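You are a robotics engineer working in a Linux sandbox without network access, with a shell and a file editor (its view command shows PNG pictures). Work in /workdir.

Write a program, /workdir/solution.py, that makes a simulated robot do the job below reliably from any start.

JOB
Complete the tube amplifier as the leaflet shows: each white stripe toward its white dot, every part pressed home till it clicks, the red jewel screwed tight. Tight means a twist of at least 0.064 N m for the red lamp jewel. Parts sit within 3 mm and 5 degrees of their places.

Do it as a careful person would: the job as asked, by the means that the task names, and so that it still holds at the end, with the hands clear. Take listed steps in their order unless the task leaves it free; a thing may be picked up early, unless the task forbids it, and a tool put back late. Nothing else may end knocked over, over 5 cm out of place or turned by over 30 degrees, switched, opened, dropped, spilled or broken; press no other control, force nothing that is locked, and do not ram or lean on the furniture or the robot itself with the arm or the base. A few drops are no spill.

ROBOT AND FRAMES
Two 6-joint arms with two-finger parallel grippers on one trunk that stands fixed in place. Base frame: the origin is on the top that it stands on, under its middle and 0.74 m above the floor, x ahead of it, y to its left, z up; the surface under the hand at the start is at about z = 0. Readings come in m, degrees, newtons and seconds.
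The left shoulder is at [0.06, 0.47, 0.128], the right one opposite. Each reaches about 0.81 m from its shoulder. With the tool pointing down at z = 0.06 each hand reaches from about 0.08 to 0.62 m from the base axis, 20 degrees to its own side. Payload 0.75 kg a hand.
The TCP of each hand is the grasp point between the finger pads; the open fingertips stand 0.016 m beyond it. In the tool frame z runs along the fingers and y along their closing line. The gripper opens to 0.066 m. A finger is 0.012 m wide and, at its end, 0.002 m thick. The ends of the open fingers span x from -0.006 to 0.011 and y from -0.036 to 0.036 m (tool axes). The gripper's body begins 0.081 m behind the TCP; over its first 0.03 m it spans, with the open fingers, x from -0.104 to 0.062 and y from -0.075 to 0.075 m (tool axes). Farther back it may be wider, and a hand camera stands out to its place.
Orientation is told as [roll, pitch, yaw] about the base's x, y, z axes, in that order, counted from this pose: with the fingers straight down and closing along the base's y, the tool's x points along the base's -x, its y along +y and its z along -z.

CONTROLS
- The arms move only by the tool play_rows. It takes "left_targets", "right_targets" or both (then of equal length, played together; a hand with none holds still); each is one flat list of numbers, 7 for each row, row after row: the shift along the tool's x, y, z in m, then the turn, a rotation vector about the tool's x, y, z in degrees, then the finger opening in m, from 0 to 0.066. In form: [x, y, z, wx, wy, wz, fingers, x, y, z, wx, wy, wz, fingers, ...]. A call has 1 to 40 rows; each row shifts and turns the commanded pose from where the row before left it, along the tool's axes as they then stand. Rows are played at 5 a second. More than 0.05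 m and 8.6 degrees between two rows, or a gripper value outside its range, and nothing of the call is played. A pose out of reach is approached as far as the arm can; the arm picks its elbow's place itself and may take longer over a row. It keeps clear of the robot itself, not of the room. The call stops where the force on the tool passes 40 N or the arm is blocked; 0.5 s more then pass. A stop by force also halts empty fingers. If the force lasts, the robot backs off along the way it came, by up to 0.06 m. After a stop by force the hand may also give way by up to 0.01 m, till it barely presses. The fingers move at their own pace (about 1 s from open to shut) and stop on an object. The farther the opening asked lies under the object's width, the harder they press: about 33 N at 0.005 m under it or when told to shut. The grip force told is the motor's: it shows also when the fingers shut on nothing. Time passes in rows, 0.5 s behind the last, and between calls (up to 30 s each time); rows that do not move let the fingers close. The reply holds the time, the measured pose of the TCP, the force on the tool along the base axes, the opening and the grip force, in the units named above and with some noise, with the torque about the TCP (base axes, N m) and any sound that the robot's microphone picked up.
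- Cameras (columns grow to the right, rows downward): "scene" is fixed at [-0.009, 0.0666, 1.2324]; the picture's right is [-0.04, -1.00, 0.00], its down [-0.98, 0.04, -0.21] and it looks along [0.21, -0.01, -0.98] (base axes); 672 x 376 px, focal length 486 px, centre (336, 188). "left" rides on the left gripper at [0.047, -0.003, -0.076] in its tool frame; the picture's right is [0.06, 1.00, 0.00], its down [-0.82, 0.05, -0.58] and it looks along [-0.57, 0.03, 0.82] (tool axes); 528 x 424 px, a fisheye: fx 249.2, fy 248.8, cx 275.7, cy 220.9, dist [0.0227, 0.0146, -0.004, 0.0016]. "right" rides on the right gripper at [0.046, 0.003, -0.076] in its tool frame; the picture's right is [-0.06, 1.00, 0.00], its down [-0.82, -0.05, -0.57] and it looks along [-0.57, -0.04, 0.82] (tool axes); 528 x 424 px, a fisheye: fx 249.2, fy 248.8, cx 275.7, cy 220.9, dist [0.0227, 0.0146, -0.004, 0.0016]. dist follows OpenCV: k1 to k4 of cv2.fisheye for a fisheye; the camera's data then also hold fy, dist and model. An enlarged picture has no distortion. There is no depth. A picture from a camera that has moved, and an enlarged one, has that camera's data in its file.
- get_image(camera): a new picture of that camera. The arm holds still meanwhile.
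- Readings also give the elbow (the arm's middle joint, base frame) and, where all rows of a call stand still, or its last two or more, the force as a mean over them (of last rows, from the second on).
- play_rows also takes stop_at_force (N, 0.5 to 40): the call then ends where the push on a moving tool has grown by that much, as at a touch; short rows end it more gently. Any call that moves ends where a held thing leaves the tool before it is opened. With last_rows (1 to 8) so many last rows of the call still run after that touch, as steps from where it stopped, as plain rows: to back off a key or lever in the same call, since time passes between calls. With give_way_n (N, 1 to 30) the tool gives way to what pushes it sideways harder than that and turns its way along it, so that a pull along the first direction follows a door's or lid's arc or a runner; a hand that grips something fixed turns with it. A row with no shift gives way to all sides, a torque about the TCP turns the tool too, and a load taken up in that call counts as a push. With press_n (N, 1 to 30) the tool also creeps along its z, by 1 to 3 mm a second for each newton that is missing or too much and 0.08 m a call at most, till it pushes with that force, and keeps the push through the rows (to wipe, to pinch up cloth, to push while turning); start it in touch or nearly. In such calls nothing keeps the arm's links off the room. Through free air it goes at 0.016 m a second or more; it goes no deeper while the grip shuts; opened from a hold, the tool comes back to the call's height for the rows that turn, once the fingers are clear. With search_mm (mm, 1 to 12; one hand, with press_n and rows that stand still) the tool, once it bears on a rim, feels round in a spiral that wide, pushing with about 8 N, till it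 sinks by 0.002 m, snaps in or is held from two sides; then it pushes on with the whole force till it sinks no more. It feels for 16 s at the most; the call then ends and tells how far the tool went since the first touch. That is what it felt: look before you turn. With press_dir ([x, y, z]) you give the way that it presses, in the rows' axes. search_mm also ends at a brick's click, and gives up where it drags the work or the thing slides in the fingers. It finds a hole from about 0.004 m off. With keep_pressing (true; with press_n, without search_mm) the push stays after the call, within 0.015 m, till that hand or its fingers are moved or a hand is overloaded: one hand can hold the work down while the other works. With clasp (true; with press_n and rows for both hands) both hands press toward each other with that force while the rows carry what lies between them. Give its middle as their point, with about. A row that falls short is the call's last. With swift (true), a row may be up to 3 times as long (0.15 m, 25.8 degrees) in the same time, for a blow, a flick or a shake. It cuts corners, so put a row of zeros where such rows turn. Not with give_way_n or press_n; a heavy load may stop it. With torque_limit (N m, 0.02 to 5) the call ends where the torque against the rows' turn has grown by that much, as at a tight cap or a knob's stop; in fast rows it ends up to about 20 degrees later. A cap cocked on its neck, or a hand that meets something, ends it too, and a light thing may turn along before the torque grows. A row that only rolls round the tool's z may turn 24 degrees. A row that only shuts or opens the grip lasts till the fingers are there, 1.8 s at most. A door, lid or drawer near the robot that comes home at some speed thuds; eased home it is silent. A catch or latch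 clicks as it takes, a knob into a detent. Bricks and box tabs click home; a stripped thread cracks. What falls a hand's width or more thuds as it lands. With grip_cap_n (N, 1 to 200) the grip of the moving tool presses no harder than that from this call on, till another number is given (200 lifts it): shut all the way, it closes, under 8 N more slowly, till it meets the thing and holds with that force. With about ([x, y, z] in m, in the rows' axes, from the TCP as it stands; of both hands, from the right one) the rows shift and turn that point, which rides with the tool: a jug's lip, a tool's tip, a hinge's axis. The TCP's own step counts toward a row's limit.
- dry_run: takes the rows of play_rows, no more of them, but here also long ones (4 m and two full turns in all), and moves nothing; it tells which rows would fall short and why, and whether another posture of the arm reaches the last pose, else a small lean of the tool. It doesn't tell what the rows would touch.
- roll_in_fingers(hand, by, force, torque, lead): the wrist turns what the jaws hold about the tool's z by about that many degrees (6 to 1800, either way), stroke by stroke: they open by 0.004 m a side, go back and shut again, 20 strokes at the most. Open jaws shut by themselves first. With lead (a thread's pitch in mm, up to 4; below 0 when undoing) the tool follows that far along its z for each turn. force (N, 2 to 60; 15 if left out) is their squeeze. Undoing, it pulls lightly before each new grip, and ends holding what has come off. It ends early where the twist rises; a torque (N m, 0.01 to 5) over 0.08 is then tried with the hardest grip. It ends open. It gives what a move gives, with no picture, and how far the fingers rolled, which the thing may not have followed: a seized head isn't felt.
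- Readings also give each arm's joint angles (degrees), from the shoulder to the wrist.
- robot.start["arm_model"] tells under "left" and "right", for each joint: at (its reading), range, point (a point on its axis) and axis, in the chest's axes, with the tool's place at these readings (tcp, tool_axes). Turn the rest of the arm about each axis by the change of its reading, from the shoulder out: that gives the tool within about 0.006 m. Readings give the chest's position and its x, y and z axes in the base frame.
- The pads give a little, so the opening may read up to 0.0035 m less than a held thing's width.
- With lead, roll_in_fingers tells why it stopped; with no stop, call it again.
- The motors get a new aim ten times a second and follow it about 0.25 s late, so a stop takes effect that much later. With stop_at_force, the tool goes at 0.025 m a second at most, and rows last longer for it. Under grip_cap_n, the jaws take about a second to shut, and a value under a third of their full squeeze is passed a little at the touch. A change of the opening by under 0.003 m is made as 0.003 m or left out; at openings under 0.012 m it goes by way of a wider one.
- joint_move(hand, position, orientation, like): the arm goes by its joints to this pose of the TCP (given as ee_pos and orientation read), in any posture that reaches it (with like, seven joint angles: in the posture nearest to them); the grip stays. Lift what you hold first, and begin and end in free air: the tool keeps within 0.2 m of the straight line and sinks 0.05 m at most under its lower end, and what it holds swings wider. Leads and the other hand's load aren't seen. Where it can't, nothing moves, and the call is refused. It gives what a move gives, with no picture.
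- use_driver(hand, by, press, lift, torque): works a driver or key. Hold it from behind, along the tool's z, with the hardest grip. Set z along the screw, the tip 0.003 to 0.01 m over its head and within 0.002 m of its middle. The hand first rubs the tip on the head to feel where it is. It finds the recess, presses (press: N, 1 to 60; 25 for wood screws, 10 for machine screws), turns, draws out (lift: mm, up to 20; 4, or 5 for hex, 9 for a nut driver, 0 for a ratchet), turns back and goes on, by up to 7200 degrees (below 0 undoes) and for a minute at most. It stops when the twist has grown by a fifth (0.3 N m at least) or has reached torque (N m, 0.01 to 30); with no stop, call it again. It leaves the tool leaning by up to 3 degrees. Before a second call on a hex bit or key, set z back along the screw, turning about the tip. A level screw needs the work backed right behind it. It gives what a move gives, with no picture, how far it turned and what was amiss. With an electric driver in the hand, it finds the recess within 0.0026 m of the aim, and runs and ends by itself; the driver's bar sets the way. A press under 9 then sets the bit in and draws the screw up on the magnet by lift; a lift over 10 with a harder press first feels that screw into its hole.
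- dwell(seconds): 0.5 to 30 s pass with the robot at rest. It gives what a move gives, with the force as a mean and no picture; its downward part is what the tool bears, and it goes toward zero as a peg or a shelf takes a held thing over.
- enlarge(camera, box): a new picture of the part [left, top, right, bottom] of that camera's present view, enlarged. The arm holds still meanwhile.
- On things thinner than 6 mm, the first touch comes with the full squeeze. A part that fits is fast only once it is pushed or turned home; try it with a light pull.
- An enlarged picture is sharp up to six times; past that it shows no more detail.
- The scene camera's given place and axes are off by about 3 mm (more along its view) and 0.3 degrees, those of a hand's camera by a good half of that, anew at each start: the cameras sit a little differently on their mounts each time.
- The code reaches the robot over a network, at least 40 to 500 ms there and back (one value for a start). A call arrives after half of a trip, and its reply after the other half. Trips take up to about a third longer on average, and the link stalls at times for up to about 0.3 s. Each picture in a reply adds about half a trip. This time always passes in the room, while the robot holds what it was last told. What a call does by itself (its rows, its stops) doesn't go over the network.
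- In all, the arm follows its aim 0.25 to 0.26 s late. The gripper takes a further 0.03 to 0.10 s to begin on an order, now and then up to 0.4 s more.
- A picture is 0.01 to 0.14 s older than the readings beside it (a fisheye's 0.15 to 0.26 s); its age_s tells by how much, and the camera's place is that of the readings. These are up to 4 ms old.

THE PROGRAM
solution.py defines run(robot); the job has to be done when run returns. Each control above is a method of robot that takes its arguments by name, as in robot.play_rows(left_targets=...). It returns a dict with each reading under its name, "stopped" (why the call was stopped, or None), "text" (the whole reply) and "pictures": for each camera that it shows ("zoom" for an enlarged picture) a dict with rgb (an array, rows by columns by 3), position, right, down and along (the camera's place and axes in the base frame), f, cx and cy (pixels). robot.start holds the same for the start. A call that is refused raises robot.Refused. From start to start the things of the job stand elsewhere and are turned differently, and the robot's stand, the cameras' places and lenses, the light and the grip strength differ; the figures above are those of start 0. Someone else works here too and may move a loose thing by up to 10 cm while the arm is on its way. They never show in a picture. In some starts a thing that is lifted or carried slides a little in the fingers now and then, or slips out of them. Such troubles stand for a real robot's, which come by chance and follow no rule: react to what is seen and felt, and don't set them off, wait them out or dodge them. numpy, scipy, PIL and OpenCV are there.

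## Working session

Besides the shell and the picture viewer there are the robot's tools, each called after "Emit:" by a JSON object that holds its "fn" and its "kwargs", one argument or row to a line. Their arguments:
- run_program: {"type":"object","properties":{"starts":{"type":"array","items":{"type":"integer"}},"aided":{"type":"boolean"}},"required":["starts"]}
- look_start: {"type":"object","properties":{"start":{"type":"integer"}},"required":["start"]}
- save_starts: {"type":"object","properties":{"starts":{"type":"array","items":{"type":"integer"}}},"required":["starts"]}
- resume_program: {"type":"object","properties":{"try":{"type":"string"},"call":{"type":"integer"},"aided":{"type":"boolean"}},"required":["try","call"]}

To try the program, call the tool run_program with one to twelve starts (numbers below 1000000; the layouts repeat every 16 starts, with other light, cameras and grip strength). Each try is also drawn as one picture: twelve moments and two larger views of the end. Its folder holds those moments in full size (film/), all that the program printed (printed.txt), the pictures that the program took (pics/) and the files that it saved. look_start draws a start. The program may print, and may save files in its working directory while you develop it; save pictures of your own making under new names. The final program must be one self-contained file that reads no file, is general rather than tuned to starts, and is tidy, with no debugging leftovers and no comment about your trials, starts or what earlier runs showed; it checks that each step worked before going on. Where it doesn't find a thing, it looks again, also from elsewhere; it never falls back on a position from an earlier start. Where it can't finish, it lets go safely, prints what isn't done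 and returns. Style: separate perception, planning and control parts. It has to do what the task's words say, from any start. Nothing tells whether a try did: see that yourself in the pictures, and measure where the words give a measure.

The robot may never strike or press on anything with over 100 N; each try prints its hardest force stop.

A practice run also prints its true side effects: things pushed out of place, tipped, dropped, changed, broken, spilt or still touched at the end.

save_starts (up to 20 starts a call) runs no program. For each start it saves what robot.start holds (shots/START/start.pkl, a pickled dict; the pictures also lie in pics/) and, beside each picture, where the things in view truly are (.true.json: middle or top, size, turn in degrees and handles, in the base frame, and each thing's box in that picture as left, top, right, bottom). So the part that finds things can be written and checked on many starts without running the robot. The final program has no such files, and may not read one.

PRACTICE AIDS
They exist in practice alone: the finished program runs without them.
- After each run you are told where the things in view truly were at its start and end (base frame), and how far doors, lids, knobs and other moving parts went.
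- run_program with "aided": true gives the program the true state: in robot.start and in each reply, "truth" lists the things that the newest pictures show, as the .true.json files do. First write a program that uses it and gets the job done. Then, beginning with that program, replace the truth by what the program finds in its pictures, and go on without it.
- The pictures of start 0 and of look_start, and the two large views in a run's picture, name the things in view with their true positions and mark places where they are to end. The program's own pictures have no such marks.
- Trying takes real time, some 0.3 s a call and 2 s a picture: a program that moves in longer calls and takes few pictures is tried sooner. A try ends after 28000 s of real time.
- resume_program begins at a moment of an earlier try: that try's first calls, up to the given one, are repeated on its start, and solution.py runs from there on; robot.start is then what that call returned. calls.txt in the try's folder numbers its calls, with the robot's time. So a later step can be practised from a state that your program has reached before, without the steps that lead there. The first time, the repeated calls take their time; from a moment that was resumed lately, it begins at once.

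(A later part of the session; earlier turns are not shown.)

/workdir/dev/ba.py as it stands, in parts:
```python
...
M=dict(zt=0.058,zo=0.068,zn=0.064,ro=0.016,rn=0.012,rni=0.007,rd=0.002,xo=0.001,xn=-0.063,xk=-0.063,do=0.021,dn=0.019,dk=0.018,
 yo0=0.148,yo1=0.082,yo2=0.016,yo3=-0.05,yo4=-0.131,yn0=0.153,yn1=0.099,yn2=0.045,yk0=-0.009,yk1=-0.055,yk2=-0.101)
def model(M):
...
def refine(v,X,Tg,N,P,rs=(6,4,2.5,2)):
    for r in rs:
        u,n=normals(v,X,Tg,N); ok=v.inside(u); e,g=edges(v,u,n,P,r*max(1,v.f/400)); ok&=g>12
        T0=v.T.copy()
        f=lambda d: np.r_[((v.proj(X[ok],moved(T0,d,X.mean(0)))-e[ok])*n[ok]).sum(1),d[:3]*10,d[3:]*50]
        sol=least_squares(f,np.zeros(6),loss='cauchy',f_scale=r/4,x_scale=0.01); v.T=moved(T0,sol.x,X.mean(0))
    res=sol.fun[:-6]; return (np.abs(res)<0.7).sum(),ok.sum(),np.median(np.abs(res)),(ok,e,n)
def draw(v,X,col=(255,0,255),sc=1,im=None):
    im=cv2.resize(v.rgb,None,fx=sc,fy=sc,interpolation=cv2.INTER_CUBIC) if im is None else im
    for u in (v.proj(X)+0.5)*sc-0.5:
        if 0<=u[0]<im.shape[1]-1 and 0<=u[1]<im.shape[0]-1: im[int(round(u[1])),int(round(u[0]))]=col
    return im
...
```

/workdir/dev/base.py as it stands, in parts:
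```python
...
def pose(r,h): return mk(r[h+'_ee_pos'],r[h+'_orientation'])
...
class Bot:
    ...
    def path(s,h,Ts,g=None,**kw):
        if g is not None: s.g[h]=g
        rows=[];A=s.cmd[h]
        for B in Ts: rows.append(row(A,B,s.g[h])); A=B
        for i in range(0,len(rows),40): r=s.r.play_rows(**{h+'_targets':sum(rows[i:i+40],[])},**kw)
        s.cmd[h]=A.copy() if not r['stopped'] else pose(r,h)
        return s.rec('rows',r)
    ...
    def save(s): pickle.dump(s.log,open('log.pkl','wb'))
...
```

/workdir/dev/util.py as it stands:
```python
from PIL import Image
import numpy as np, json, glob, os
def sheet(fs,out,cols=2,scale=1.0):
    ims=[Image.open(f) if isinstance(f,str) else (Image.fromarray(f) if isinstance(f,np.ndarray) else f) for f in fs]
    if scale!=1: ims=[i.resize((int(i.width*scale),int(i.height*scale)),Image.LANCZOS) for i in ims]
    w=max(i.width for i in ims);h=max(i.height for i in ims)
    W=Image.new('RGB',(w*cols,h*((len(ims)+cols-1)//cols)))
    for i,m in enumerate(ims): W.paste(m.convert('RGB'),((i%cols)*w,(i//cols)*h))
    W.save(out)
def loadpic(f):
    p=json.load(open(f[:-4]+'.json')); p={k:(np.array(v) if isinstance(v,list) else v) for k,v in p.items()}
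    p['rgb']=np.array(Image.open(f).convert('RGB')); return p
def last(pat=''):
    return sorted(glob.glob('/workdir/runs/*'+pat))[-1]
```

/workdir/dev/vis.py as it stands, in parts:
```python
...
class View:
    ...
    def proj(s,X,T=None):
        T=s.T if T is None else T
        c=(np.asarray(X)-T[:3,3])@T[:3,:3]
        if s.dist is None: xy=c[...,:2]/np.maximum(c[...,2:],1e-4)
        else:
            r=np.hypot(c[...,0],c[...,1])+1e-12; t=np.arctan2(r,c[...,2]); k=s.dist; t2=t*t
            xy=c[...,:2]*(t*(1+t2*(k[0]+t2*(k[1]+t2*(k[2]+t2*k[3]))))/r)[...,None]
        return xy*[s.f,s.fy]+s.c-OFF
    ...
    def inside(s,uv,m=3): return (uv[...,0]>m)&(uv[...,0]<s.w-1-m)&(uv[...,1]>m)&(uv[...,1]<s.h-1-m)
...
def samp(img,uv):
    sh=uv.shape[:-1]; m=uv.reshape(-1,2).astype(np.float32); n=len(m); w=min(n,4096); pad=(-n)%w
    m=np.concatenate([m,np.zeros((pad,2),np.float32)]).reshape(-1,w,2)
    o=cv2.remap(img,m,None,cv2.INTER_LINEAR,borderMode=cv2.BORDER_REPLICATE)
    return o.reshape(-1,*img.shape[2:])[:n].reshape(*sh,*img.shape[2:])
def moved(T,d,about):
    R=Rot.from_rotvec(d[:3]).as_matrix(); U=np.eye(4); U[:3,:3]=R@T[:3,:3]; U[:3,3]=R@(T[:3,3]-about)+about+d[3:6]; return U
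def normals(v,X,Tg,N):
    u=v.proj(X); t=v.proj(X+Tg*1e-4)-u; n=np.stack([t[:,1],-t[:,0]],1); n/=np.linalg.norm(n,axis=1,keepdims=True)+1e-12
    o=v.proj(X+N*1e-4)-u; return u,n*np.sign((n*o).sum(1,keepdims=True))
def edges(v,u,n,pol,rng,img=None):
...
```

```bash
cd /workdir; cat > dev/ba2.py <<'E'
import sys; sys.path.insert(0,'/workdir/dev')
from ba import *
from scipy.sparse import lil_matrix
D=pickle.load(open('dev/ba0.pkl','rb'))
V=[]
for d in D:
    if d['l']['cam']=='scene' or d['st'] not in (10,12): continue
    v=View(loadpic(d['f'])); v.T=d['T']; v.d=d; V.append(v)
keys=[k for k in M if k not in('zt','yo0','yo4','xo')]
for it in range(4):
    X,Tg,N,P=model(M); obs=[]
    for v in V:
        r=refine(v,X+v.d['C'],Tg,N,P,rs=(2.5,2) if it<2 else (1.5,))
        if r[0]>60 and v.d['l']['zoom']: obs.append((v,*r[3]))
    m0=np.array([M[k] for k in keys]); T0=[o[0].T.copy() for o in obs]
    def f(x):
        MM=dict(M); MM.update(zip(keys,m0+x[:len(keys)])); X=model(MM)[0]; out=[]
        for i,(v,ok,e,n) in enumerate(obs):
            out.append(((v.proj(X[ok]+v.d['C'],moved(T0[i],x[len(keys)+6*i:][:6],np.array(v.d['C'])))-e[ok])*n[ok]).sum(1))
        return np.concatenate(out)
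    nr=[o[1].sum() for o in obs]; S=lil_matrix((sum(nr),len(keys)+6*len(obs)),dtype=int); S[:,:len(keys)]=1; a=0
    for i,n in enumerate(nr): S[a:a+n,len(keys)+6*i:len(keys)+6*i+6]=1; a+=n
    sol=least_squares(f,np.zeros(S.shape[1]),jac_sparsity=S,loss='cauchy',f_scale=0.5,x_scale='jac',max_nfev=15)
    M.update(zip(keys,m0+sol.x[:len(keys)]))
    for i,o in enumerate(obs): o[0].T=moved(T0[i],sol.x[len(keys)+6*i:][:6],np.array(o[0].d['C']))
    print(it,len(obs),np.median(np.abs(sol.fun)),{k:round(float(v)*1000,2) for k,v in M.items()})
pickle.dump((M,[(o[0].d['f'],o[0].T,o[0].d['C']) for o in obs]),open('dev/ba1.pkl','wb'))
X=model(M)[0]
sheet([draw(o[0],X+o[0].d['C']) for o in obs[:24:4]],'pics/a.png',3)
E
time python3 dev/ba2.py
```

```text
0 43 0.42154860259480453 {'zt': 58.0, 'zo': 68.39, 'zn': 64.22, 'ro': 15.55, 'rn': 11.37, 'rni': 6.64, 'rd': 1.96, 'xo': 1.0, 'xn': -63.46, 'xk': -62.57, 'do': 21.15, 'dn': 19.23, 'dk': 17.57, 'yo0': 148.0, 'yo1': 81.86, 'yo2': 16.01, 'yo3': -49.9, 'yo4': -131.0, 'yn0': 153.2, 'yn1': 99.19, 'yn2': 45.13, 'yk0': -8.92, 'yk1': -54.86, 'yk2': -100.76}
1 64 0.31299702399738205 {'zt': 58.0, 'zo': 68.7, 'zn': 64.31, 'ro': 15.41, 'rn': 11.07, 'rni': 6.54, 'rd': 1.97, 'xo': 1.0, 'xn': -63.77, 'xk': -62.2, 'do': 21.36, 'dn': 19.15, 'dk': 17.2, 'yo0': 148.0, 'yo1': 81.67, 'yo2': 15.91, 'yo3': -49.9, 'yo4': -131.0, 'yn0': 153.27, 'yn1': 99.31, 'yn2': 45.37, 'yk0': -8.76, 'yk1': -54.65, 'yk2': -100.37}
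2 64 0.2382418096619784 {'zt': 58.0, 'zo': 68.88, 'zn': 64.42, 'ro': 15.4, 'rn': 11.06, 'rni': 6.54, 'rd': 1.99, 'xo': 1.0, 'xn': -63.88, 'xk': -62.08, 'do': 21.39, 'dn': 19.11, 'dk': 17.08, 'yo0': 148.0, 'yo1': 81.63, 'yo2': 15.83, 'yo3': -49.98, 'yo4': -131.0, 'yn0': 153.36, 'yn1': 99.41, 'yn2': 45.48, 'yk0': -8.54, 'yk1': -54.47, 'yk2': -100.26}
3 64 0.20886265083245323 {'zt': 58.0, 'zo': 69.04, 'zn': 64.52, 'ro': 15.41, 'rn': 11.07, 'rni': 6.55, 'rd': 2.0, 'xo': 1.0, 'xn': -63.95, 'xk': -62.03, 'do': 21.37, 'dn': 19.1, 'dk': 17.03, 'yo0': 148.0, 'yo1': 81.66, 'yo2': 15.78, 'yo3': -50.06, 'yo4': -131.0, 'yn0': 153.49, 'yn1': 99.51, 'yn2': 45.56, 'yk0': -8.39, 'yk1': -54.3, 'yk2': -100.16}
real	0m18.137s
user	0m21.972s
sys	0m0.644s
```

```bash
cd /workdir; cat > dev/ba3.py <<'E'
import sys; sys.path.insert(0,'/workdir/dev')
from ba import *
import ba
M,L=pickle.load(open('dev/ba1.pkl','rb'))
V=[]
for f,T,C in L:
    v=View(loadpic(f)); v.T=T; v.C=np.array(C); V.append(v)
    v.sat=(v.rgb[...,0].astype(np.float32)-v.rgb[...,2])
keys=[k for k in M if k not in('zt','yo0','yo4','xo')]
for it in range(7):
    X,Tg,N,P=model(M); nk=len(keys); H=np.zeros((nk,nk)); g=np.zeros(nk); back=[]; allr=[]
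    dX=[]
    for k in keys: MM=dict(M); MM[k]+=1e-5; dX.append(model(MM)[0])
    for v in V:
        u,n=normals(v,X+v.C,Tg,N); ok=v.inside(u); e,s=edges(v,u,n,P,2); ok&=s>12
        r=((u-e)*n).sum(1)[ok]; w=1/(1+(r/0.4)**2); allr.append(r)
        A=np.stack([((v.proj(x+v.C)-u)*n).sum(1)[ok]*1e5 for x in dX],1)
        B=np.stack([((v.proj(X+v.C,moved(v.T,np.eye(6)[i]*1e-5,v.C))-u)*n).sum(1)[ok]*1e5 for i in range(6)],1)
        Bi=np.linalg.inv(B.T@(B*w[:,None])+np.eye(6)); AB=A.T@(B*w[:,None]); gb=B.T@(w*r)
        H+=A.T@(A*w[:,None])-AB@Bi@AB.T; g+=A.T@(w*r)-AB@Bi@gb; back.append((Bi,AB,gb))
    d=-np.linalg.solve(H+np.eye(nk),g)
    for k,x in zip(keys,d): M[k]+=x
    for v,(Bi,AB,gb) in zip(V,back): v.T=moved(v.T,-Bi@(gb+AB.T@d),v.C)
    print(it,np.median(np.abs(np.concatenate(allr))))
print({k:round(float(v)*1000,2) for k,v in M.items()})
pickle.dump((M,[(f,v.T,C) for (f,_,C),v in zip(L,V)]),open('dev/ba2.pkl','wb'))
# orthophotos at several heights
def ortho(z,x0,x1,y0,y1,res):
    gx,gy=np.meshgrid(np.arange(x1,x0,-res),np.arange(y1,y0,-res),indexing='ij'); G=np.stack([gx,gy,0*gx+z],-1); st=[]
    for v in V:
        u=v.proj(G+v.C); im=samp(v.rgb.astype(np.float32),u); im[~v.inside(u)]=np.nan; st.append(im.astype(np.float16))
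    return np.nan_to_num(np.nanmedian(np.array(st),0)).astype(np.uint8)
Image.fromarray(ortho(M['zt'],-.12,.12,-.2,.2,0.0004)).save('pics/a.png')
E
time python3 dev/ba3.py 2>&1 | grep -v Warn
```

```text
0 0.20316876061338188
1 0.14942869099799763
2 0.13360767427803377
3 0.12869353671996087
4 0.1276385349700717
5 0.1265988172180309
6 0.1257715329334577
{'zt': 58.0, 'zo': 70.65, 'zn': 64.92, 'ro': 15.47, 'rn': 11.09, 'rni': 6.56, 'rd': 2.03, 'xo': 1.0, 'xn': -63.98, 'xk': -2231.18, 'do': 20.93, 'dn': 18.97, 'dk': -2152.26, 'yo0': 148.0, 'yo1': 81.95, 'yo2': 15.95, 'yo3': -50.04, 'yo4': -131.0, 'yn0': 153.96, 'yn1': 99.95, 'yn2': 45.94, 'yk0': -8.06, 'yk1': -54.04, 'yk2': -100.03}
real	0m14.399s
user	0m12.162s
sys	0m2.697s
```

View /workdir/pics/a.png

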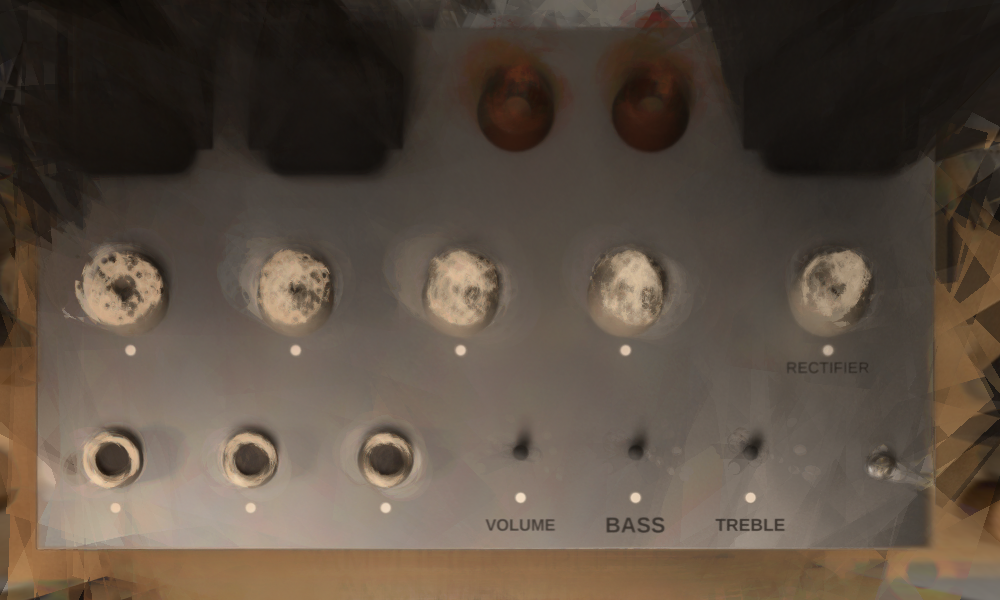

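```bash
cd /workdir; cat > dev/chassis.py <<'E'
import sys; sys.path.insert(0,'/workdir/dev')
from ba import *
MM=dict(zt=0,zo=0.0127,zn=0.007,ro=0.0155,rn=0.011,rni=0.0065,rd=0.002,xo=-0.004,xn=-0.069,xk=-0.066,do=0.021,dn=0.019,dk=0.018,
 yo0=0.143,yo1=0.077,yo2=0.011,yo3=-0.055,yo4=-0.136,yn0=0.149,yn1=0.095,yn2=0.041,yk0=-0.013,yk1=-0.059,yk2=-0.105)
X,Tg,N,P=model(MM)
E
cat > dev/cal.py <<'E'
import sys; sys.path.insert(0,'/workdir/dev')
from chassis import *
D=pickle.load(open('dev/ba0.pkl','rb'))
out=[]
for d in D:
    v=View(loadpic(d['f'])); C=np.array(d['C'])
    if d['l']['cam']=='scene':
        # fit chassis pose (x,y,z,yaw) with camera fixed
        off=np.array([0,0,0.058,0])
        for r in (8,5,3,2):
            W=lambda o: X@Rz(o[3]).T+C+o[:3]
            u,n=normals(v,W(off),Tg,N); ok=v.inside(u); e,g=edges(v,u,n,P,r); ok&=g>12
            off=least_squares(lambda o:((v.proj(W(o)[ok])-e[ok])*n[ok]).sum(1),off,loss='cauchy',f_scale=r/4,x_scale=0.01).x
        print(d['st'],'scene',off*1000); continue
    v.T=d['T'].copy(); v.T[:3,3]+=[-.005,-.005,0]
    if d['l']['zoom']: v.T=prev.T.copy()
    r=refine(v,X+C+[0,0,0.058],Tg,N,P,rs=(4,2.5,1.5)); prev=v
    out.append(dict(d,T=v.T,q=r[:3]))
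pickle.dump(out,open('dev/cal.pkl','wb'))
E
time python3 dev/cal.py; cat > dev/cal2.py <<'E'
import sys; sys.path.insert(0,'/workdir/dev')
from chassis import *
D=pickle.load(open('dev/cal.pkl','rb'))
for st in (10,12):
  for h in SIDE:
    print(st,h)
    for a,d in zip(D[::2],D[1::2]):
        if d['st']!=st or d['l']['cam']!=h: continue
        Tr=pose(d['l']['read'],h); mount=np.linalg.inv(Tr)@d['T0']; Tt=d['T']@np.linalg.inv(mount)
        qr=q6(d['l']['read'],h); qi=ik(h,Tr); qt=ik(h,Tt); qc=ik(h,d['l']['cmd'][h])
        np.set_printoptions(precision=2,suppress=True,linewidth=200,formatter={'float':lambda x:'%6.2f'%x})
        print(qr,'true-read',qt-qi,'read-cmd',qi-qc,'%.2f'%np.abs(qi-qr).max(),d['q'][0],'%.1f'%(np.linalg.norm(a['T'][:3,3]-d['T'][:3,3])*1000))
    print(mount[:3,3]*1000)
E
python3 dev/cal2.py
```

```text
10 scene [ 6.8171  1.5292 56.1923  2.8976]
10 scene [ 6.8114  1.515  56.2072  3.0757]
11 scene [-12.6241   0.5928  91.229   11.9056]
11 scene [-14.6553  -2.121  101.41    13.6502]
12 scene [-4.2541 -3.1959 57.8972 -0.7408]
12 scene [-4.3172 -3.1802 58.1249 -0.8163]
9 scene [-4.1999  3.8178 58.2065  2.6314]
9 scene [-4.2829  3.7807 58.2547  2.4796]
10 left
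[ 61.10  32.00  48.10   0.10 101.60  60.70] true-read [  0.70  -1.34   1.92   0.87  -3.22   1.42] read-cmd [  0.02   0.53   0.88   0.01   0.20  -0.29] 0.19 200 0.4
[ 61.10  35.90  45.50   0.00  99.80 105.90] true-read [  0.59  -1.01   1.40   0.87  -3.05   1.32] read-cmd [  0.06   0.44   0.85  -0.05  -0.03  -0.04] 0.18 185 0.4
[ 58.90  25.60  60.20  -0.10  96.10  13.70] true-read [  0.66  -1.69   2.32   0.85  -3.29   1.38] read-cmd [  0.25   1.67   0.33  -0.06  -0.13   0.24] 0.14 228 0.8
[ 45.40  31.10  55.00  20.00  97.60 -34.10] true-read [  0.20  -2.14   3.26   0.85  -3.72   0.51] read-cmd [  0.07   0.70   0.50  -0.24   0.25   0.47] 0.10 197 1.3
[ 70.00 -10.40 107.00 -12.00  60.10  71.80] true-read [  1.31  -0.67   0.39   0.38  -2.06   2.09] read-cmd [ -0.32   1.31  -0.06   0.43   0.46  -0.61] 0.17 264 0.7
[ 72.20  30.40  49.40 -18.00 103.80 -16.90] true-read [  0.54  -1.37   1.89   1.05  -2.82   1.41] read-cmd [ -0.16   0.44   0.95   0.18  -0.11   0.28] 0.08 224 1.3
[ 56.80  21.30  70.50   1.50  88.50  38.00] true-read [  0.73  -1.49   1.91   0.81  -3.13   1.43] read-cmd [  0.16   1.81   0.14  -0.23   0.09  -0.12] 0.15 204 0.4
[ 67.90  16.00  69.50  -9.40  85.30 145.80] true-read [  0.60  -0.28  -0.03   0.72  -2.13   1.24] read-cmd [ -0.19   1.69   0.79  -0.02   0.20  -0.20] 0.15 256 0.4
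[ 41.20  18.40  68.50  26.20  91.20  45.80] true-read [  0.61  -1.79   2.11   0.66  -3.37   1.11] read-cmd [  0.18   0.44   0.27  -0.32   0.04   0.23] 0.12 257 1.4
[ 71.00  31.10  43.90 -16.20 104.50 -42.50] true-read [  0.52  -1.47   2.08   0.87  -2.90   1.38] read-cmd [ -0.06   0.59   0.72  -0.10   0.17   0.24] 0.10 208 2.0
[ 41.30  30.60  49.90  24.60 106.00  39.20] true-read [  0.55  -2.10   2.83   0.59  -3.61   0.88] read-cmd [  0.16   1.85   0.33  -0.31  -0.01  -0.48] 0.12 247 1.5
[ 36.80  30.40  61.80  29.50  97.60 -34.80] true-read [  0.11  -2.15   3.20   0.80  -3.66   0.29] read-cmd [  0.24   0.77   0.20  -0.45   0.03   0.40] 0.15 218 0.7
[ 53.70  36.80  34.00  11.20 111.90  42.40] true-read [  0.73  -2.65   4.22   0.57  -4.42   1.06] read-cmd [ -0.21   0.94   0.06   0.17   0.60  -0.11] 0.12 211 1.2
[ 61.90  -1.10  99.50  -3.50  58.00 -27.50] true-read [  0.70  -1.20   1.24   0.53  -2.53   1.50] read-cmd [ -0.25   1.33   0.21   0.09   0.39   0.12] 0.21 229 0.9
[ 48.90  26.50  57.40  16.40  96.70  65.20] true-read [  0.74  -1.43   1.74   0.60  -3.21   1.33] read-cmd [  0.13   0.47   0.90  -0.26   0.06  -0.14] 0.11 217 1.9
[ 41.70  17.10  81.80  26.80  76.10 -52.20] true-read [  0.19  -1.69   2.29   0.90  -3.28   0.57] read-cmd [  0.32   1.72   0.08  -0.55   0.17   0.38] 0.12 223 0.9
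[ 47.15  -2.86 -76.26]
10 right
[ 60.80  27.90  47.80   0.00 105.80  60.40] true-read [  1.12   0.36  -0.31  -1.69  -1.41   0.89] read-cmd [ -0.07   0.60   0.71  -0.03   0.16  -0.49] 0.11 198 0.5
[ 56.20  17.00  70.10   0.00  94.70  11.10] true-read [  1.39   0.16   0.07  -1.76  -1.38   1.16] read-cmd [  0.31   1.59   0.26  -0.04  -0.00   0.20] 0.09 129 0.6
[ 61.40  39.60  31.80   0.10 110.20 106.20] true-read [  1.03  -0.05   0.34  -1.91  -1.85   0.73] read-cmd [ -0.36   0.76   0.51   0.04   0.28  -0.54] 0.15 193 1.0
[ 43.50  16.80  78.20  17.60  86.00  87.70] true-read [  1.40  -0.22   0.53  -2.19  -2.12   1.07] read-cmd [  0.37   1.76   0.07  -0.21   0.07   0.48] 0.11 99 1.9
[ 59.40 -12.80 119.00  -7.20  48.80  64.00] true-read [  1.47   0.33  -0.19  -2.15  -1.32   1.33] read-cmd [ -0.27   1.03   0.07   0.30   0.38   0.15] 0.13 120 0.4
[ 52.00  32.50  47.10   7.40 109.80  83.60] true-read [  1.07  -0.56   1.18  -1.74  -2.42   0.75] read-cmd [  0.26   0.66   0.69  -0.07   0.06  -0.50] 0.11 133 2.0
[ 55.00  -8.10 112.40   6.30  49.60  71.20] true-read [  1.35   0.30  -0.16  -2.12  -1.53   1.22] read-cmd [ -0.30   1.19   0.00   0.04   0.59   0.34] 0.13 201 0.5
[ 47.70  -2.40 105.90  12.30  61.00  12.90] true-read [  1.52   0.15   0.01  -2.00  -1.44   1.31] read-cmd [  0.31   0.01   1.31  -0.10  -0.35   0.43] 0.14 122 0.4
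[ 43.50  32.80  41.70  20.10 114.00  55.80] true-read [  1.21  -0.14   0.51  -1.76  -1.90   0.89] read-cmd [  0.27   0.44   1.09  -0.27  -0.16  -0.16] 0.11 159 0.2
[ 51.40  -8.90 112.60   7.50  54.00  23.30] true-read [  1.60   0.24  -0.13  -2.12  -1.35   1.45] read-cmd [ -0.32   1.20   0.17  -0.03   0.28  -0.02] 0.10 144 0.5
[ 50.80  15.40  74.00  14.20  83.60  31.30] true-read [  1.32   0.18  -0.06  -1.80  -1.53   1.06] read-cmd [  0.26   0.37   1.08  -0.07  -0.17  -0.19] 0.11 199 0.8
[ 42.50   8.90  95.60  26.40  64.10 -66.00] true-read [  1.47  -0.21   0.46  -2.11  -1.57   1.21] read-cmd [  0.33   1.50   0.13  -0.47   0.06   0.71] 0.10 242 0.2
[ 50.50  -8.20 104.10  15.10  61.40  42.90] true-read [  1.48   0.23  -0.10  -2.05  -1.59   1.27] read-cmd [ -0.20   1.07   0.27  -0.04   0.10  -0.31] 0.13 269 0.8
[ 83.00  33.80  58.60 -32.50  96.10 110.20] true-read [  0.78   0.67  -1.06  -1.68  -1.00   0.12] read-cmd [ -0.07   0.55   0.98   0.17  -0.13  -0.21] 0.08 178 0.3
[ 85.70   3.30 102.00 -35.60  66.70 102.10] true-read [  0.93   0.60  -0.71  -1.60  -1.16   0.36] read-cmd [ -0.29   1.36   0.21   0.35  -0.04   0.15] 0.16 199 0.2
[ 66.30  31.20  53.90 -12.80 101.20 165.40] true-read [  1.05  -0.30   0.76  -2.14  -1.85   0.80] read-cmd [  0.24   0.34   1.16  -0.19  -0.29  -0.42] 0.14 137 0.8
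[ 46.22   2.94 -76.61]
12 left
[ 58.00  20.50  66.80   0.10  94.20  57.80] true-read [ -0.53   0.99  -0.63  -0.29   1.22  -1.99] read-cmd [ -0.05   0.36   1.07   0.04   0.01  -0.25] 0.09 210 0.7
[ 58.00  24.20  65.20   0.00  92.00 102.80] true-read [ -0.66   0.66  -0.16  -0.21   1.02  -2.10] read-cmd [ -0.14   0.45   1.00  -0.08   0.00  -0.33] 0.10 183 0.4
[ 55.40  16.10  74.50   0.00  91.30  10.40] true-read [ -0.21   1.02  -0.68  -0.47   1.15  -1.63] read-cmd [  0.31   1.69   0.19  -0.07  -0.03   0.30] 0.09 228 0.6
[ 41.20  22.50  69.00  19.30  93.90 -40.00] true-read [  0.02   1.13  -1.19  -0.23   1.48  -1.41] read-cmd [  0.23   0.41   1.01  -0.50  -0.13   0.45] 0.14 186 0.8
[ 66.00 -19.70 115.30 -10.10  59.80  67.20] true-read [ -1.30   1.16  -0.56   0.35   0.87  -2.78] read-cmd [ -0.33   0.93   0.13   0.31   0.31  -0.47] 0.16 256 0.4
[ 70.20  18.30  68.60 -17.60  96.60 -16.70] true-read [ -0.33   0.78  -0.06  -0.43   0.78  -1.64] read-cmd [ -0.27   0.39   0.91   0.31  -0.01   0.14] 0.11 233 1.3
[ 53.10  12.60  82.90   1.50  84.50  33.90] true-read [ -0.37   1.07  -0.73  -0.37   1.16  -1.75] read-cmd [  0.29   1.53   0.26  -0.29  -0.19  -0.28] 0.14 196 0.8
[ 65.00   6.50  82.40  -8.60  81.60 143.50] true-read [ -0.82   0.37   0.36  -0.03   0.69  -2.20] read-cmd [ -0.32   1.67   0.74   0.22   0.29  -0.25] 0.10 235 0.4
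[ 36.00  11.70  78.70  26.40  90.80  40.20] true-read [ -0.17   1.25  -1.23  -0.27   1.47  -1.59] read-cmd [  0.18   0.39   0.98  -0.19  -0.07   0.54] 0.07 256 1.9
[ 38.30  43.60  35.70  33.10 110.10 121.00] true-read [ -0.32   0.03   0.57  -0.35   0.75  -2.16] read-cmd [ -0.14   0.70   0.77  -0.26  -0.04  -0.19] 0.15 114 1.0
[ 36.70  22.40  62.90  23.90 103.40  33.30] true-read [ -0.06   1.30  -1.49  -0.33   1.64  -1.46] read-cmd [  0.27   1.76   0.23  -0.05  -0.03   0.12] 0.14 232 1.9
[ 31.90  23.60  72.10  28.50  96.40 -41.10] true-read [  0.08   0.97  -1.17  -0.16   1.34  -1.24] read-cmd [  0.22   0.37   0.14  -0.47  -0.08   0.29] 0.13 228 0.6
[ 50.20  23.80  56.90  10.40 103.00  36.80] true-read [ -0.16   0.80  -0.50  -0.50   1.04  -1.79] read-cmd [ -0.10   0.73   1.28  -0.08  -0.32  -0.35] 0.21 233 1.7
[ 57.30  -9.30 108.10  -1.20  57.20 -32.60] true-read [ -0.20   1.18  -0.70  -0.36   1.01  -1.49] read-cmd [ -0.26   1.31   0.03   0.06   0.41   0.42] 0.11 254 0.4
[ 69.30  37.30  39.10 -12.30 109.80  61.30] true-read [ -0.66   0.77  -0.37  -0.26   1.11  -2.16] read-cmd [ -0.23   0.22   1.50   0.25  -0.56  -0.16] 0.27 203 0.3
[ 52.60   3.90  90.50   6.50  72.30 126.70] true-read [ -0.67   0.65   0.00  -0.05   0.86  -2.18] read-cmd [  0.21   1.58  -0.05  -0.30   0.33  -0.18] 0.12 225 0.5
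[ 46.74  -2.21 -76.15]
12 right
[ 62.30  40.10  33.90   0.30 107.40  61.90] true-read [ -1.66   1.00  -1.26   3.00   1.42  -2.43] read-cmd [ -0.11   0.57   0.86   0.29  -0.04  -0.44] 0.12 140 0.5
[ 59.70  27.50  54.30  -0.10 100.40  14.70] true-read [ -1.40   1.12  -1.29   2.82   1.18  -2.17] read-cmd [  0.43   1.87   0.17  -0.17   0.07   0.39] 0.20 126 0.5
[ 59.60  30.10  53.70   0.10  97.70 104.20] true-read [ -1.67  -0.20   0.90   3.04   0.35  -2.44] read-cmd [ -0.23   0.70   0.46   0.05   0.26  -0.62] 0.17 107 3.8
[ 71.20   0.80 105.00 -21.30  57.10  99.10] true-read [ -2.16   0.17   0.07   3.56   0.67  -3.05] read-cmd [ -0.36   1.41   0.20   0.11   0.18   0.48] 0.14 86 0.8
[ 52.70  33.00  44.90  13.40 102.60  37.60] true-read [ -1.45   1.20  -1.52   2.94   1.42  -2.05] read-cmd [  0.38   0.81   0.33  -0.38   0.35   0.52] 0.14 156 1.9
[ 52.80   6.00  96.50  10.50  61.70  18.90] true-read [ -1.62   0.94  -0.93   2.98   1.14  -2.11] read-cmd [  0.24   1.34   0.50   0.12  -0.12   0.30] 0.12 126 1.0
[ 65.10   0.00 103.20  -8.90  55.20  61.80] true-read [ -2.07   0.64  -0.51   3.55   0.98  -2.95] read-cmd [ -0.17   1.43   0.20  -0.21   0.28  -0.02] 0.20 96 0.9
[ 47.50  14.30  87.30  24.60  64.20 -59.80] true-read [ -0.88   0.60  -0.92   2.64   0.77  -1.12] read-cmd [  0.36   0.33   1.05  -0.51  -0.07   0.70] 0.14 239 0.5
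[ 55.50  -0.40  95.70  12.90  61.20  48.50] true-read [ -1.83   0.83  -0.65   3.26   1.15  -2.42] read-cmd [ -0.44   1.39   0.20   0.26   0.29  -0.76] 0.13 264 1.3
[ 81.00   0.20  99.50 -30.20  66.50  10.00] true-read [ -1.59   0.78  -0.56   3.03   0.64  -2.31] read-cmd [ -0.35   0.45   0.16   0.41   0.08   0.23] 0.11 178 3.0
[ 41.80  39.30  46.50  34.80  97.50  66.20] true-read [ -1.42   0.87  -1.10   2.97   1.40  -1.74] read-cmd [  0.24   0.66   0.67  -0.68  -0.03  -0.21] 0.17 182 0.6
[ 75.00  12.90  85.60 -18.80  64.20 102.30] true-read [ -2.05   0.11   0.21   3.63   0.69  -2.90] read-cmd [ -0.27   1.59   0.29   0.32   0.01  -0.34] 0.15 166 0.5
[ 55.50  27.90  60.00   9.00  88.90  72.70] true-read [ -1.63   0.40  -0.09   2.98   0.82  -2.32] read-cmd [  0.16   0.42   1.02  -0.21  -0.23   0.43] 0.13 132 1.0
[ 36.40 -11.00 115.40  31.80  57.60 -35.70] true-read [ -1.13   0.96  -1.15   2.70   0.88  -1.20] read-cmd [  0.44   0.90   0.43  -0.29  -0.11   0.37] 0.08 254 1.6
[ 57.00  42.00  34.90   6.40 107.60  63.60] true-read [ -1.57   0.61  -0.52   2.84   0.95  -2.36] read-cmd [ -0.35   0.54   0.90   0.15  -0.08  -0.31] 0.10 116 1.2
[ 77.60  11.40  86.40 -23.40  71.90  46.60] true-read [ -1.90   0.66  -0.67   3.31   0.96  -2.73] read-cmd [ -0.29   1.67   0.21   0.10   0.22   0.38] 0.14 146 1.2
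[ 46.31   2.42 -76.13]
real	0m6.937s
user	0m6.864s
sys	0m0.297s
```

```bash
cd /workdir; cat > dev/cal3.py <<'E'
import sys; sys.path.insert(0,'/workdir/dev')
from chassis import *
np.set_printoptions(precision=2,suppress=True,linewidth=220,formatter={'float':lambda x:'%6.2f'%x})
D=pickle.load(open('dev/cal.pkl','rb'))
def frames(h,q):
    s=SIDE[h]; q=np.radians(q); F=[]
    R=Rz(s*q[0]); p=np.array([0.06,-s*0.47,0.128]); F.append((p,s*R[:,2])); R=R@Ry(q[1]); F.append((p,R[:,1])); p=p+R@[0.06,0,0.3]
    R=R@Ry(q[2]); F.append((p,R[:,1])); p=p+R[:,2]*0.3; F.append((p,s*R[:,2]))
    R=R@Rz(s*q[3])@Ry(q[4]); F.append((p,R[:,1])); F.append((p,s*R[:,2])); R=R@Rz(s*q[5])
    return F,TT(R,p+R[:,2]*0.2)
def grav(h,q):
    F,T=frames(h,q); ms=[(1,1.2,(F[1][0]+F[2][0])/2),(2,1.0,(F[2][0]+F[3][0])/2),(3,0.5,F[3][0]),(5,0.9,T[:3,3]+T[:3,:3]@[-0.01,0,-0.12])]
    return np.array([sum(np.cross(c-F[j][0],[0,0,-9.81*m])@F[j][1] for k,m,c in ms if k>=j) for j in range(6)])
if __name__=='__main__':
 for mode in ('off','off+mount','+grav','+base','+back'):
  print(mode)
  for st in (10,11,12,9):
   for h in SIDE:
    S=[]; prevq=None
    for a,d in zip(D[::2],D[1::2]):
        if d['st']!=st or d['l']['cam']!=h: continue
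        Tr=pose(d['l']['read'],h); q=ik(h,Tr); sg=np.sign(q-prevq) if prevq is not None else 0*q; prevq=q
        if np.linalg.norm(a['T'][:3,3]-d['T'][:3,3])>0.003: continue
        S.append((q,np.linalg.inv(Tr)@d['T0'],d['T'],np.array(d['C'])+[0,0,.058],grav(h,q),sg))
    pri=np.r_[[3]*6,[2]*3,[.3]*3,[1]*6,[2]*4,[.5]*6].astype(float)
    n={'off':6,'off+mount':12,'+grav':18,'+base':22,'+back':28}[mode]
    def f(x,full=False):
        x=np.r_[x,np.zeros(28-len(x))]; r=[]
        for q,m,T,C,g,sg in S:
            U=fk(h,q+x[:6]+x[12:18]*g+x[22:28]*sg)@m@TT(Rot.from_rotvec(x[9:12],degrees=True).as_matrix(),x[6:9]/1000); U[:3,3]+=x[18:21]/1000
            E=U@np.linalg.inv(T); r.append(np.r_[(E[:3,:3]@C+E[:3,3]-C)*1000,Rot.from_matrix(E[:3,:3]).as_rotvec(degrees=True)])
        r=np.array(r)
        return r if full else np.r_[(r/[.3,.3,.5,.2,.2,.1]).ravel(),x[:n]/pri[:n]]
    sol=least_squares(f,np.zeros(n)); r=f(sol.x,True)
    print(st,h[0],len(S),'rms',np.sqrt((r**2).mean(0)),sol.x if mode in('+grav','+back') else '')
E
python3 dev/cal3.py
```

```text
off
10 l 16 rms [  1.17   2.06   1.12   0.17   0.23   0.09] 
10 r 16 rms [  1.51   0.96   0.36   0.19   0.19   0.10] 
11 l 16 rms [  0.78   1.15   0.79   0.32   0.24   0.09] 
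11 r 14 rms [  2.56   8.99   7.51   1.08   2.58   2.50] 
12 l 16 rms [  1.22   1.70   0.93   0.13   0.30   0.05] 
12 r 15 rms [  0.97   1.86   0.71   0.18   0.20   0.17] 
9 l 16 rms [  1.20   2.19   1.28   0.60   0.26   0.09] 
9 r 15 rms [  0.50   0.32   0.37   0.37   0.22   0.11] 
off+mount
10 l 16 rms [  0.47   0.79   0.80   0.24   0.33   0.08] 
10 r 16 rms [  0.26   0.16   0.24   0.19   0.17   0.04] 
11 l 16 rms [  0.30   0.40   0.59   0.23   0.22   0.06] 
11 r 14 rms [  3.24   7.64   5.98   1.13   2.05   2.34] 
12 l 16 rms [  0.22   0.41   0.57   0.27   0.22   0.05] 
12 r 15 rms [  0.19   0.13   0.36   0.15   0.16   0.06] 
9 l 16 rms [  0.41   0.63   1.14   0.38   0.28   0.07] 
9 r 15 rms [  0.31   0.34   0.29   0.23   0.24   0.09] 
+grav
10 l 16 rms [  0.30   0.35   0.42   0.25   0.16   0.05] [  0.39  -1.23   3.40   0.88  -2.66   1.12  -0.68  -2.10  -1.83  -0.15  -0.11  -0.06   0.00   0.02  -0.40   0.89  -0.39  -0.74]
10 r 16 rms [  0.27   0.14   0.23   0.19   0.15   0.04] [  1.11  -0.13   0.59  -1.83  -1.44   0.86   1.95  -0.78   1.26   0.01   0.10   0.04  -0.00  -0.01  -0.05   0.12   0.01  -0.03]
11 l 16 rms [  0.18   0.16   0.21   0.13   0.16   0.03] [ -0.47  -0.90   2.52   1.60  -0.39   0.41   1.48   0.86   0.79  -0.10  -0.19  -0.16   0.00   0.02  -0.34   0.52  -0.02   0.53]
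11 r 14 rms [  3.49   7.42   3.83   1.10   1.66   2.06] [ -3.10  -2.89  13.42   5.51   0.66  -1.81   1.27  -2.43   6.63   2.18  -0.04  -0.11   0.00  -0.03  -1.98   7.49   1.66   4.00]
12 l 16 rms [  0.23   0.24   0.36   0.23   0.16   0.05] [ -0.53   0.83  -0.65  -0.04   1.37  -1.94  -0.90  -0.19   3.40   0.00   0.14   0.13  -0.00  -0.03   0.02  -0.51   0.13   0.04]
12 r 15 rms [  0.18   0.14   0.29   0.16   0.15   0.05] [ -1.45   0.21  -0.72   3.29   0.64  -2.14  -0.16   2.29   2.96   0.03  -0.23  -0.19  -0.00  -0.01   0.15  -0.24  -0.29   0.19]
9 l 16 rms [  0.19   0.31   0.32   0.32   0.19   0.07] [  0.51   1.37  -2.05  -3.15   1.80  -1.22  -0.22   0.28  -4.09   0.28   0.03   0.03  -0.00  -0.05   0.20  -0.76   0.14   0.25]
9 r 15 rms [  0.29   0.24   0.28   0.26   0.19   0.08] [  1.70  -0.10   2.14  -3.00  -2.28  -2.16   1.10   0.63  -0.68   0.02  -0.13  -0.15   0.00  -0.00  -0.32   0.25   0.05  -0.76]
+base
10 l 16 rms [  0.20   0.17   0.18   0.06   0.10   0.02] 
10 r 16 rms [  0.09   0.08   0.17   0.10   0.12   0.02] 
11 l 16 rms [  0.13   0.16   0.18   0.10   0.14   0.03] 
11 r 14 rms [  3.57   7.17   3.34   1.30   1.72   1.98] 
12 l 16 rms [  0.21   0.19   0.36   0.17   0.19   0.05] 
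12 r 15 rms [  0.14   0.12   0.31   0.09   0.13   0.03] 
9 l 16 rms [  0.14   0.18   0.16   0.12   0.13   0.05] 
9 r 15 rms [  0.12   0.16   0.20   0.10   0.11   0.03] 
+back
10 l 16 rms [  0.19   0.17   0.18   0.06   0.10   0.02] [ -0.06  -0.08   0.33   0.82  -2.63   0.67  -0.72  -1.60  -1.60  -0.04  -0.07  -0.04  -0.00  -0.01  -0.02   0.21  -0.27  -0.13  -6.03   1.26   1.34  -0.00   0.00   0.01   0.01  -0.01   0.01  -0.00]
10 r 16 rms [  0.09   0.09   0.17   0.10   0.11   0.02] [  0.66   0.01   0.40  -1.86  -1.45   0.42   1.41  -0.79   1.83   0.07   0.17   0.09   0.00  -0.01  -0.03   0.24   0.13   0.09  -3.51   1.96   1.37   0.00  -0.01  -0.00  -0.00  -0.02  -0.00  -0.02]
11 l 16 rms [  0.11   0.13   0.21   0.09   0.14   0.03] [ -0.21  -0.55   1.41   1.63  -0.46   0.67   1.20   0.61   1.12  -0.11  -0.16  -0.15  -0.00   0.00  -0.19   0.38  -0.12   0.35   1.05   2.51   0.87  -0.00   0.00   0.01   0.02   0.01  -0.00  -0.00]
11 r 14 rms [  3.67   6.31   2.73   1.14   1.83   1.72] [ -1.23  -2.00  16.04   5.53   0.42  -0.14   0.31   0.96  -8.77   2.17  -0.05  -0.02  -0.00  -0.12  -2.40   4.62   0.02   0.67  18.62  -4.72 -13.76   0.00  -0.65  -0.19  -0.75  -0.96  -0.61   0.25]
12 l 16 rms [  0.21   0.18   0.37   0.16   0.18   0.04] [ -0.34   0.63  -0.47  -0.02   1.32  -1.77  -0.87  -0.66   3.95  -0.02   0.12   0.11  -0.00  -0.02   0.02  -0.24   0.27  -0.16   1.77   0.26   1.02   0.00  -0.00  -0.01  -0.03  -0.01  -0.01  -0.00]
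12 r 15 rms [  0.13   0.13   0.29   0.09   0.13   0.03] [ -1.25   0.18  -0.31   3.28   0.56  -1.95  -0.16   1.45   3.72  -0.05  -0.21  -0.17  -0.00  -0.00   0.10   0.05  -0.11  -0.12   1.76  -0.81   2.13   0.00   0.00  -0.00   0.02   0.01   0.02  -0.01]
9 l 16 rms [  0.12   0.15   0.18   0.12   0.11   0.04] [  0.79   0.55  -0.79  -3.07   1.72  -0.94   0.04  -1.05  -2.66   0.16  -0.03  -0.02  -0.00  -0.02   0.11   0.20   0.41  -0.23   4.10  -1.21   2.51  -0.00  -0.02  -0.01  -0.02  -0.02  -0.00  -0.01]
9 r 15 rms [  0.12   0.14   0.21   0.09   0.10   0.03] [  1.09   0.04   0.95  -3.01  -2.33  -2.78   0.63   0.55   0.18   0.08  -0.09  -0.11   0.00  -0.00  -0.13   0.21   0.14  -0.45  -5.56   2.02   1.26  -0.00   0.00   0.01   0.03  -0.01   0.02  -0.01]
```

```bash
cd /workdir; cat > dev/sag.py <<'E'
import sys; sys.path.insert(0,'/workdir/dev')
from cal3 import *
for st in (10,11,12,9):
  log=pickle.load(open(f'runs/006_start{st}/log.pkl','rb'))
  for h in SIDE:
    E=[];G=[];S=[];prev=None
    for l in log:
        if l['tag']=='pic' and l['cam']==h and not l['zoom']:
            qc=ik(h,l['cmd'][h]); qi=ik(h,pose(l['read'],h))
            if prev is not None: E.append(qi-qc); G.append(grav(h,qc)); S.append(qc-prev)
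            prev=qc
    E,G,S=map(np.array,(E,G,S)); o=[]
    for j in range(6):
        k=np.abs(S[:,j])>3; A=np.stack([G[k,j],-np.sign(S[k,j])],1); x=np.linalg.lstsq(A,E[k,j],rcond=None)[0]
        o.append('%5.2f %4.2f (%4.2f)'%(x[0] if j in(1,2,3,4) else 0,x[1],np.std(A@x-E[k,j])))
    print(st,h[0],' | '.join(o))
print(G.min(0),G.max(0))
E
python3 dev/sag.py; python3 - <<'E'
import sys; sys.path.insert(0,'/workdir/dev')
from chassis import *
D=pickle.load(open('/workdir/dev/cal.pkl','rb'))
ims=[]
for d in D:
    if d['st']==11 and d['l']['cam']=='right' and not d['l']['zoom']:
        print(d['q'],end=' ')
        if d['q'][0]<90 and len(ims)<3:
            v=View(loadpic(d['f'])); v.T=d['T']; ims.append(draw(v,X+d['C']+[0,0,.058]))
sheet(ims,'/workdir/pics/a.png',3)
E
```

```text
10 l  0.00 0.19 (0.08) |  0.11 0.64 (0.13) |  0.07 0.23 (0.23) |  0.73 0.11 (0.13) |  1.31 -0.03 (0.18) |  0.00 0.27 (0.16)
10 r  0.00 0.28 (0.07) |  0.10 0.61 (0.11) |  0.10 0.43 (0.18) |  0.50 0.11 (0.11) |  0.41 0.11 (0.20) |  0.00 0.32 (0.18)
11 l  0.00 0.22 (0.04) |  0.10 0.65 (0.14) |  0.10 0.42 (0.20) |  0.96 0.02 (0.12) |  0.63 0.04 (0.13) |  0.00 0.29 (0.09)
11 r  0.00 0.22 (0.08) |  0.11 0.66 (0.11) |  0.08 0.40 (0.20) |  1.03 0.03 (0.15) |  0.38 0.06 (0.18) |  0.00 0.42 (0.16)
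12 l  0.00 0.24 (0.06) |  0.10 0.68 (0.13) |  0.11 0.48 (0.19) |  0.74 0.14 (0.10) |  0.63 0.13 (0.19) |  0.00 0.30 (0.12)
12 r  0.00 0.33 (0.09) |  0.10 0.61 (0.13) |  0.09 0.27 (0.18) |  0.51 0.16 (0.17) |  0.33 0.03 (0.16) |  0.00 0.41 (0.18)
9 l  0.00 0.30 (0.07) |  0.11 0.63 (0.13) |  0.09 0.41 (0.16) |  0.62 0.08 (0.11) |  0.58 -0.02 (0.13) |  0.00 0.29 (0.14)
9 r  0.00 0.31 (0.08) |  0.10 0.70 (0.09) |  0.11 0.49 (0.13) |  0.99 0.08 (0.09) |  0.03 0.12 (0.11) |  0.00 0.37 (0.14)
[  0.00   5.67   5.41  -0.34  -0.02  -0.04] [  0.00  12.58   5.93   0.32   0.35   0.04]
(np.int64(260), np.int64(262), np.float64(0.08916839850215663)) (np.int64(194), np.int64(202), np.float64(0.09550119112560068)) (np.int64(189), np.int64(190), np.float64(0.07601760352600118)) (np.int64(274), np.int64(282), np.float64(0.15977261707863033)) (np.int64(236), np.int64(239), np.float64(0.11369971476048835)) (np.int64(233), np.int64(242), np.float64(0.15768943376977984)) (np.int64(293), np.int64(295), np.float64(0.1762337169847119)) (np.int64(56), np.int64(110), np.float64(0.6869501287649342)) (np.int64(283), np.int64(286), np.float64(0.16786869349967126)) (np.int64(285), np.int64(310), np.float64(0.22864116773476786)) (np.int64(43), np.int64(67), np.float64(0.4788949166436924)) (np.int64(304), np.int64(308), np.float64(0.12938521848296886)) (np.int64(289), np.int64(296), np.float64(0.09100423739845845)) (np.int64(63), np.int64(106), np.float64(0.537564591371396)) (np.int64(272), np.int64(274), np.float64(0.11047072840459199)) (np.int64(154), np.int64(158), np.float64(0.1438941573959101)) 
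```

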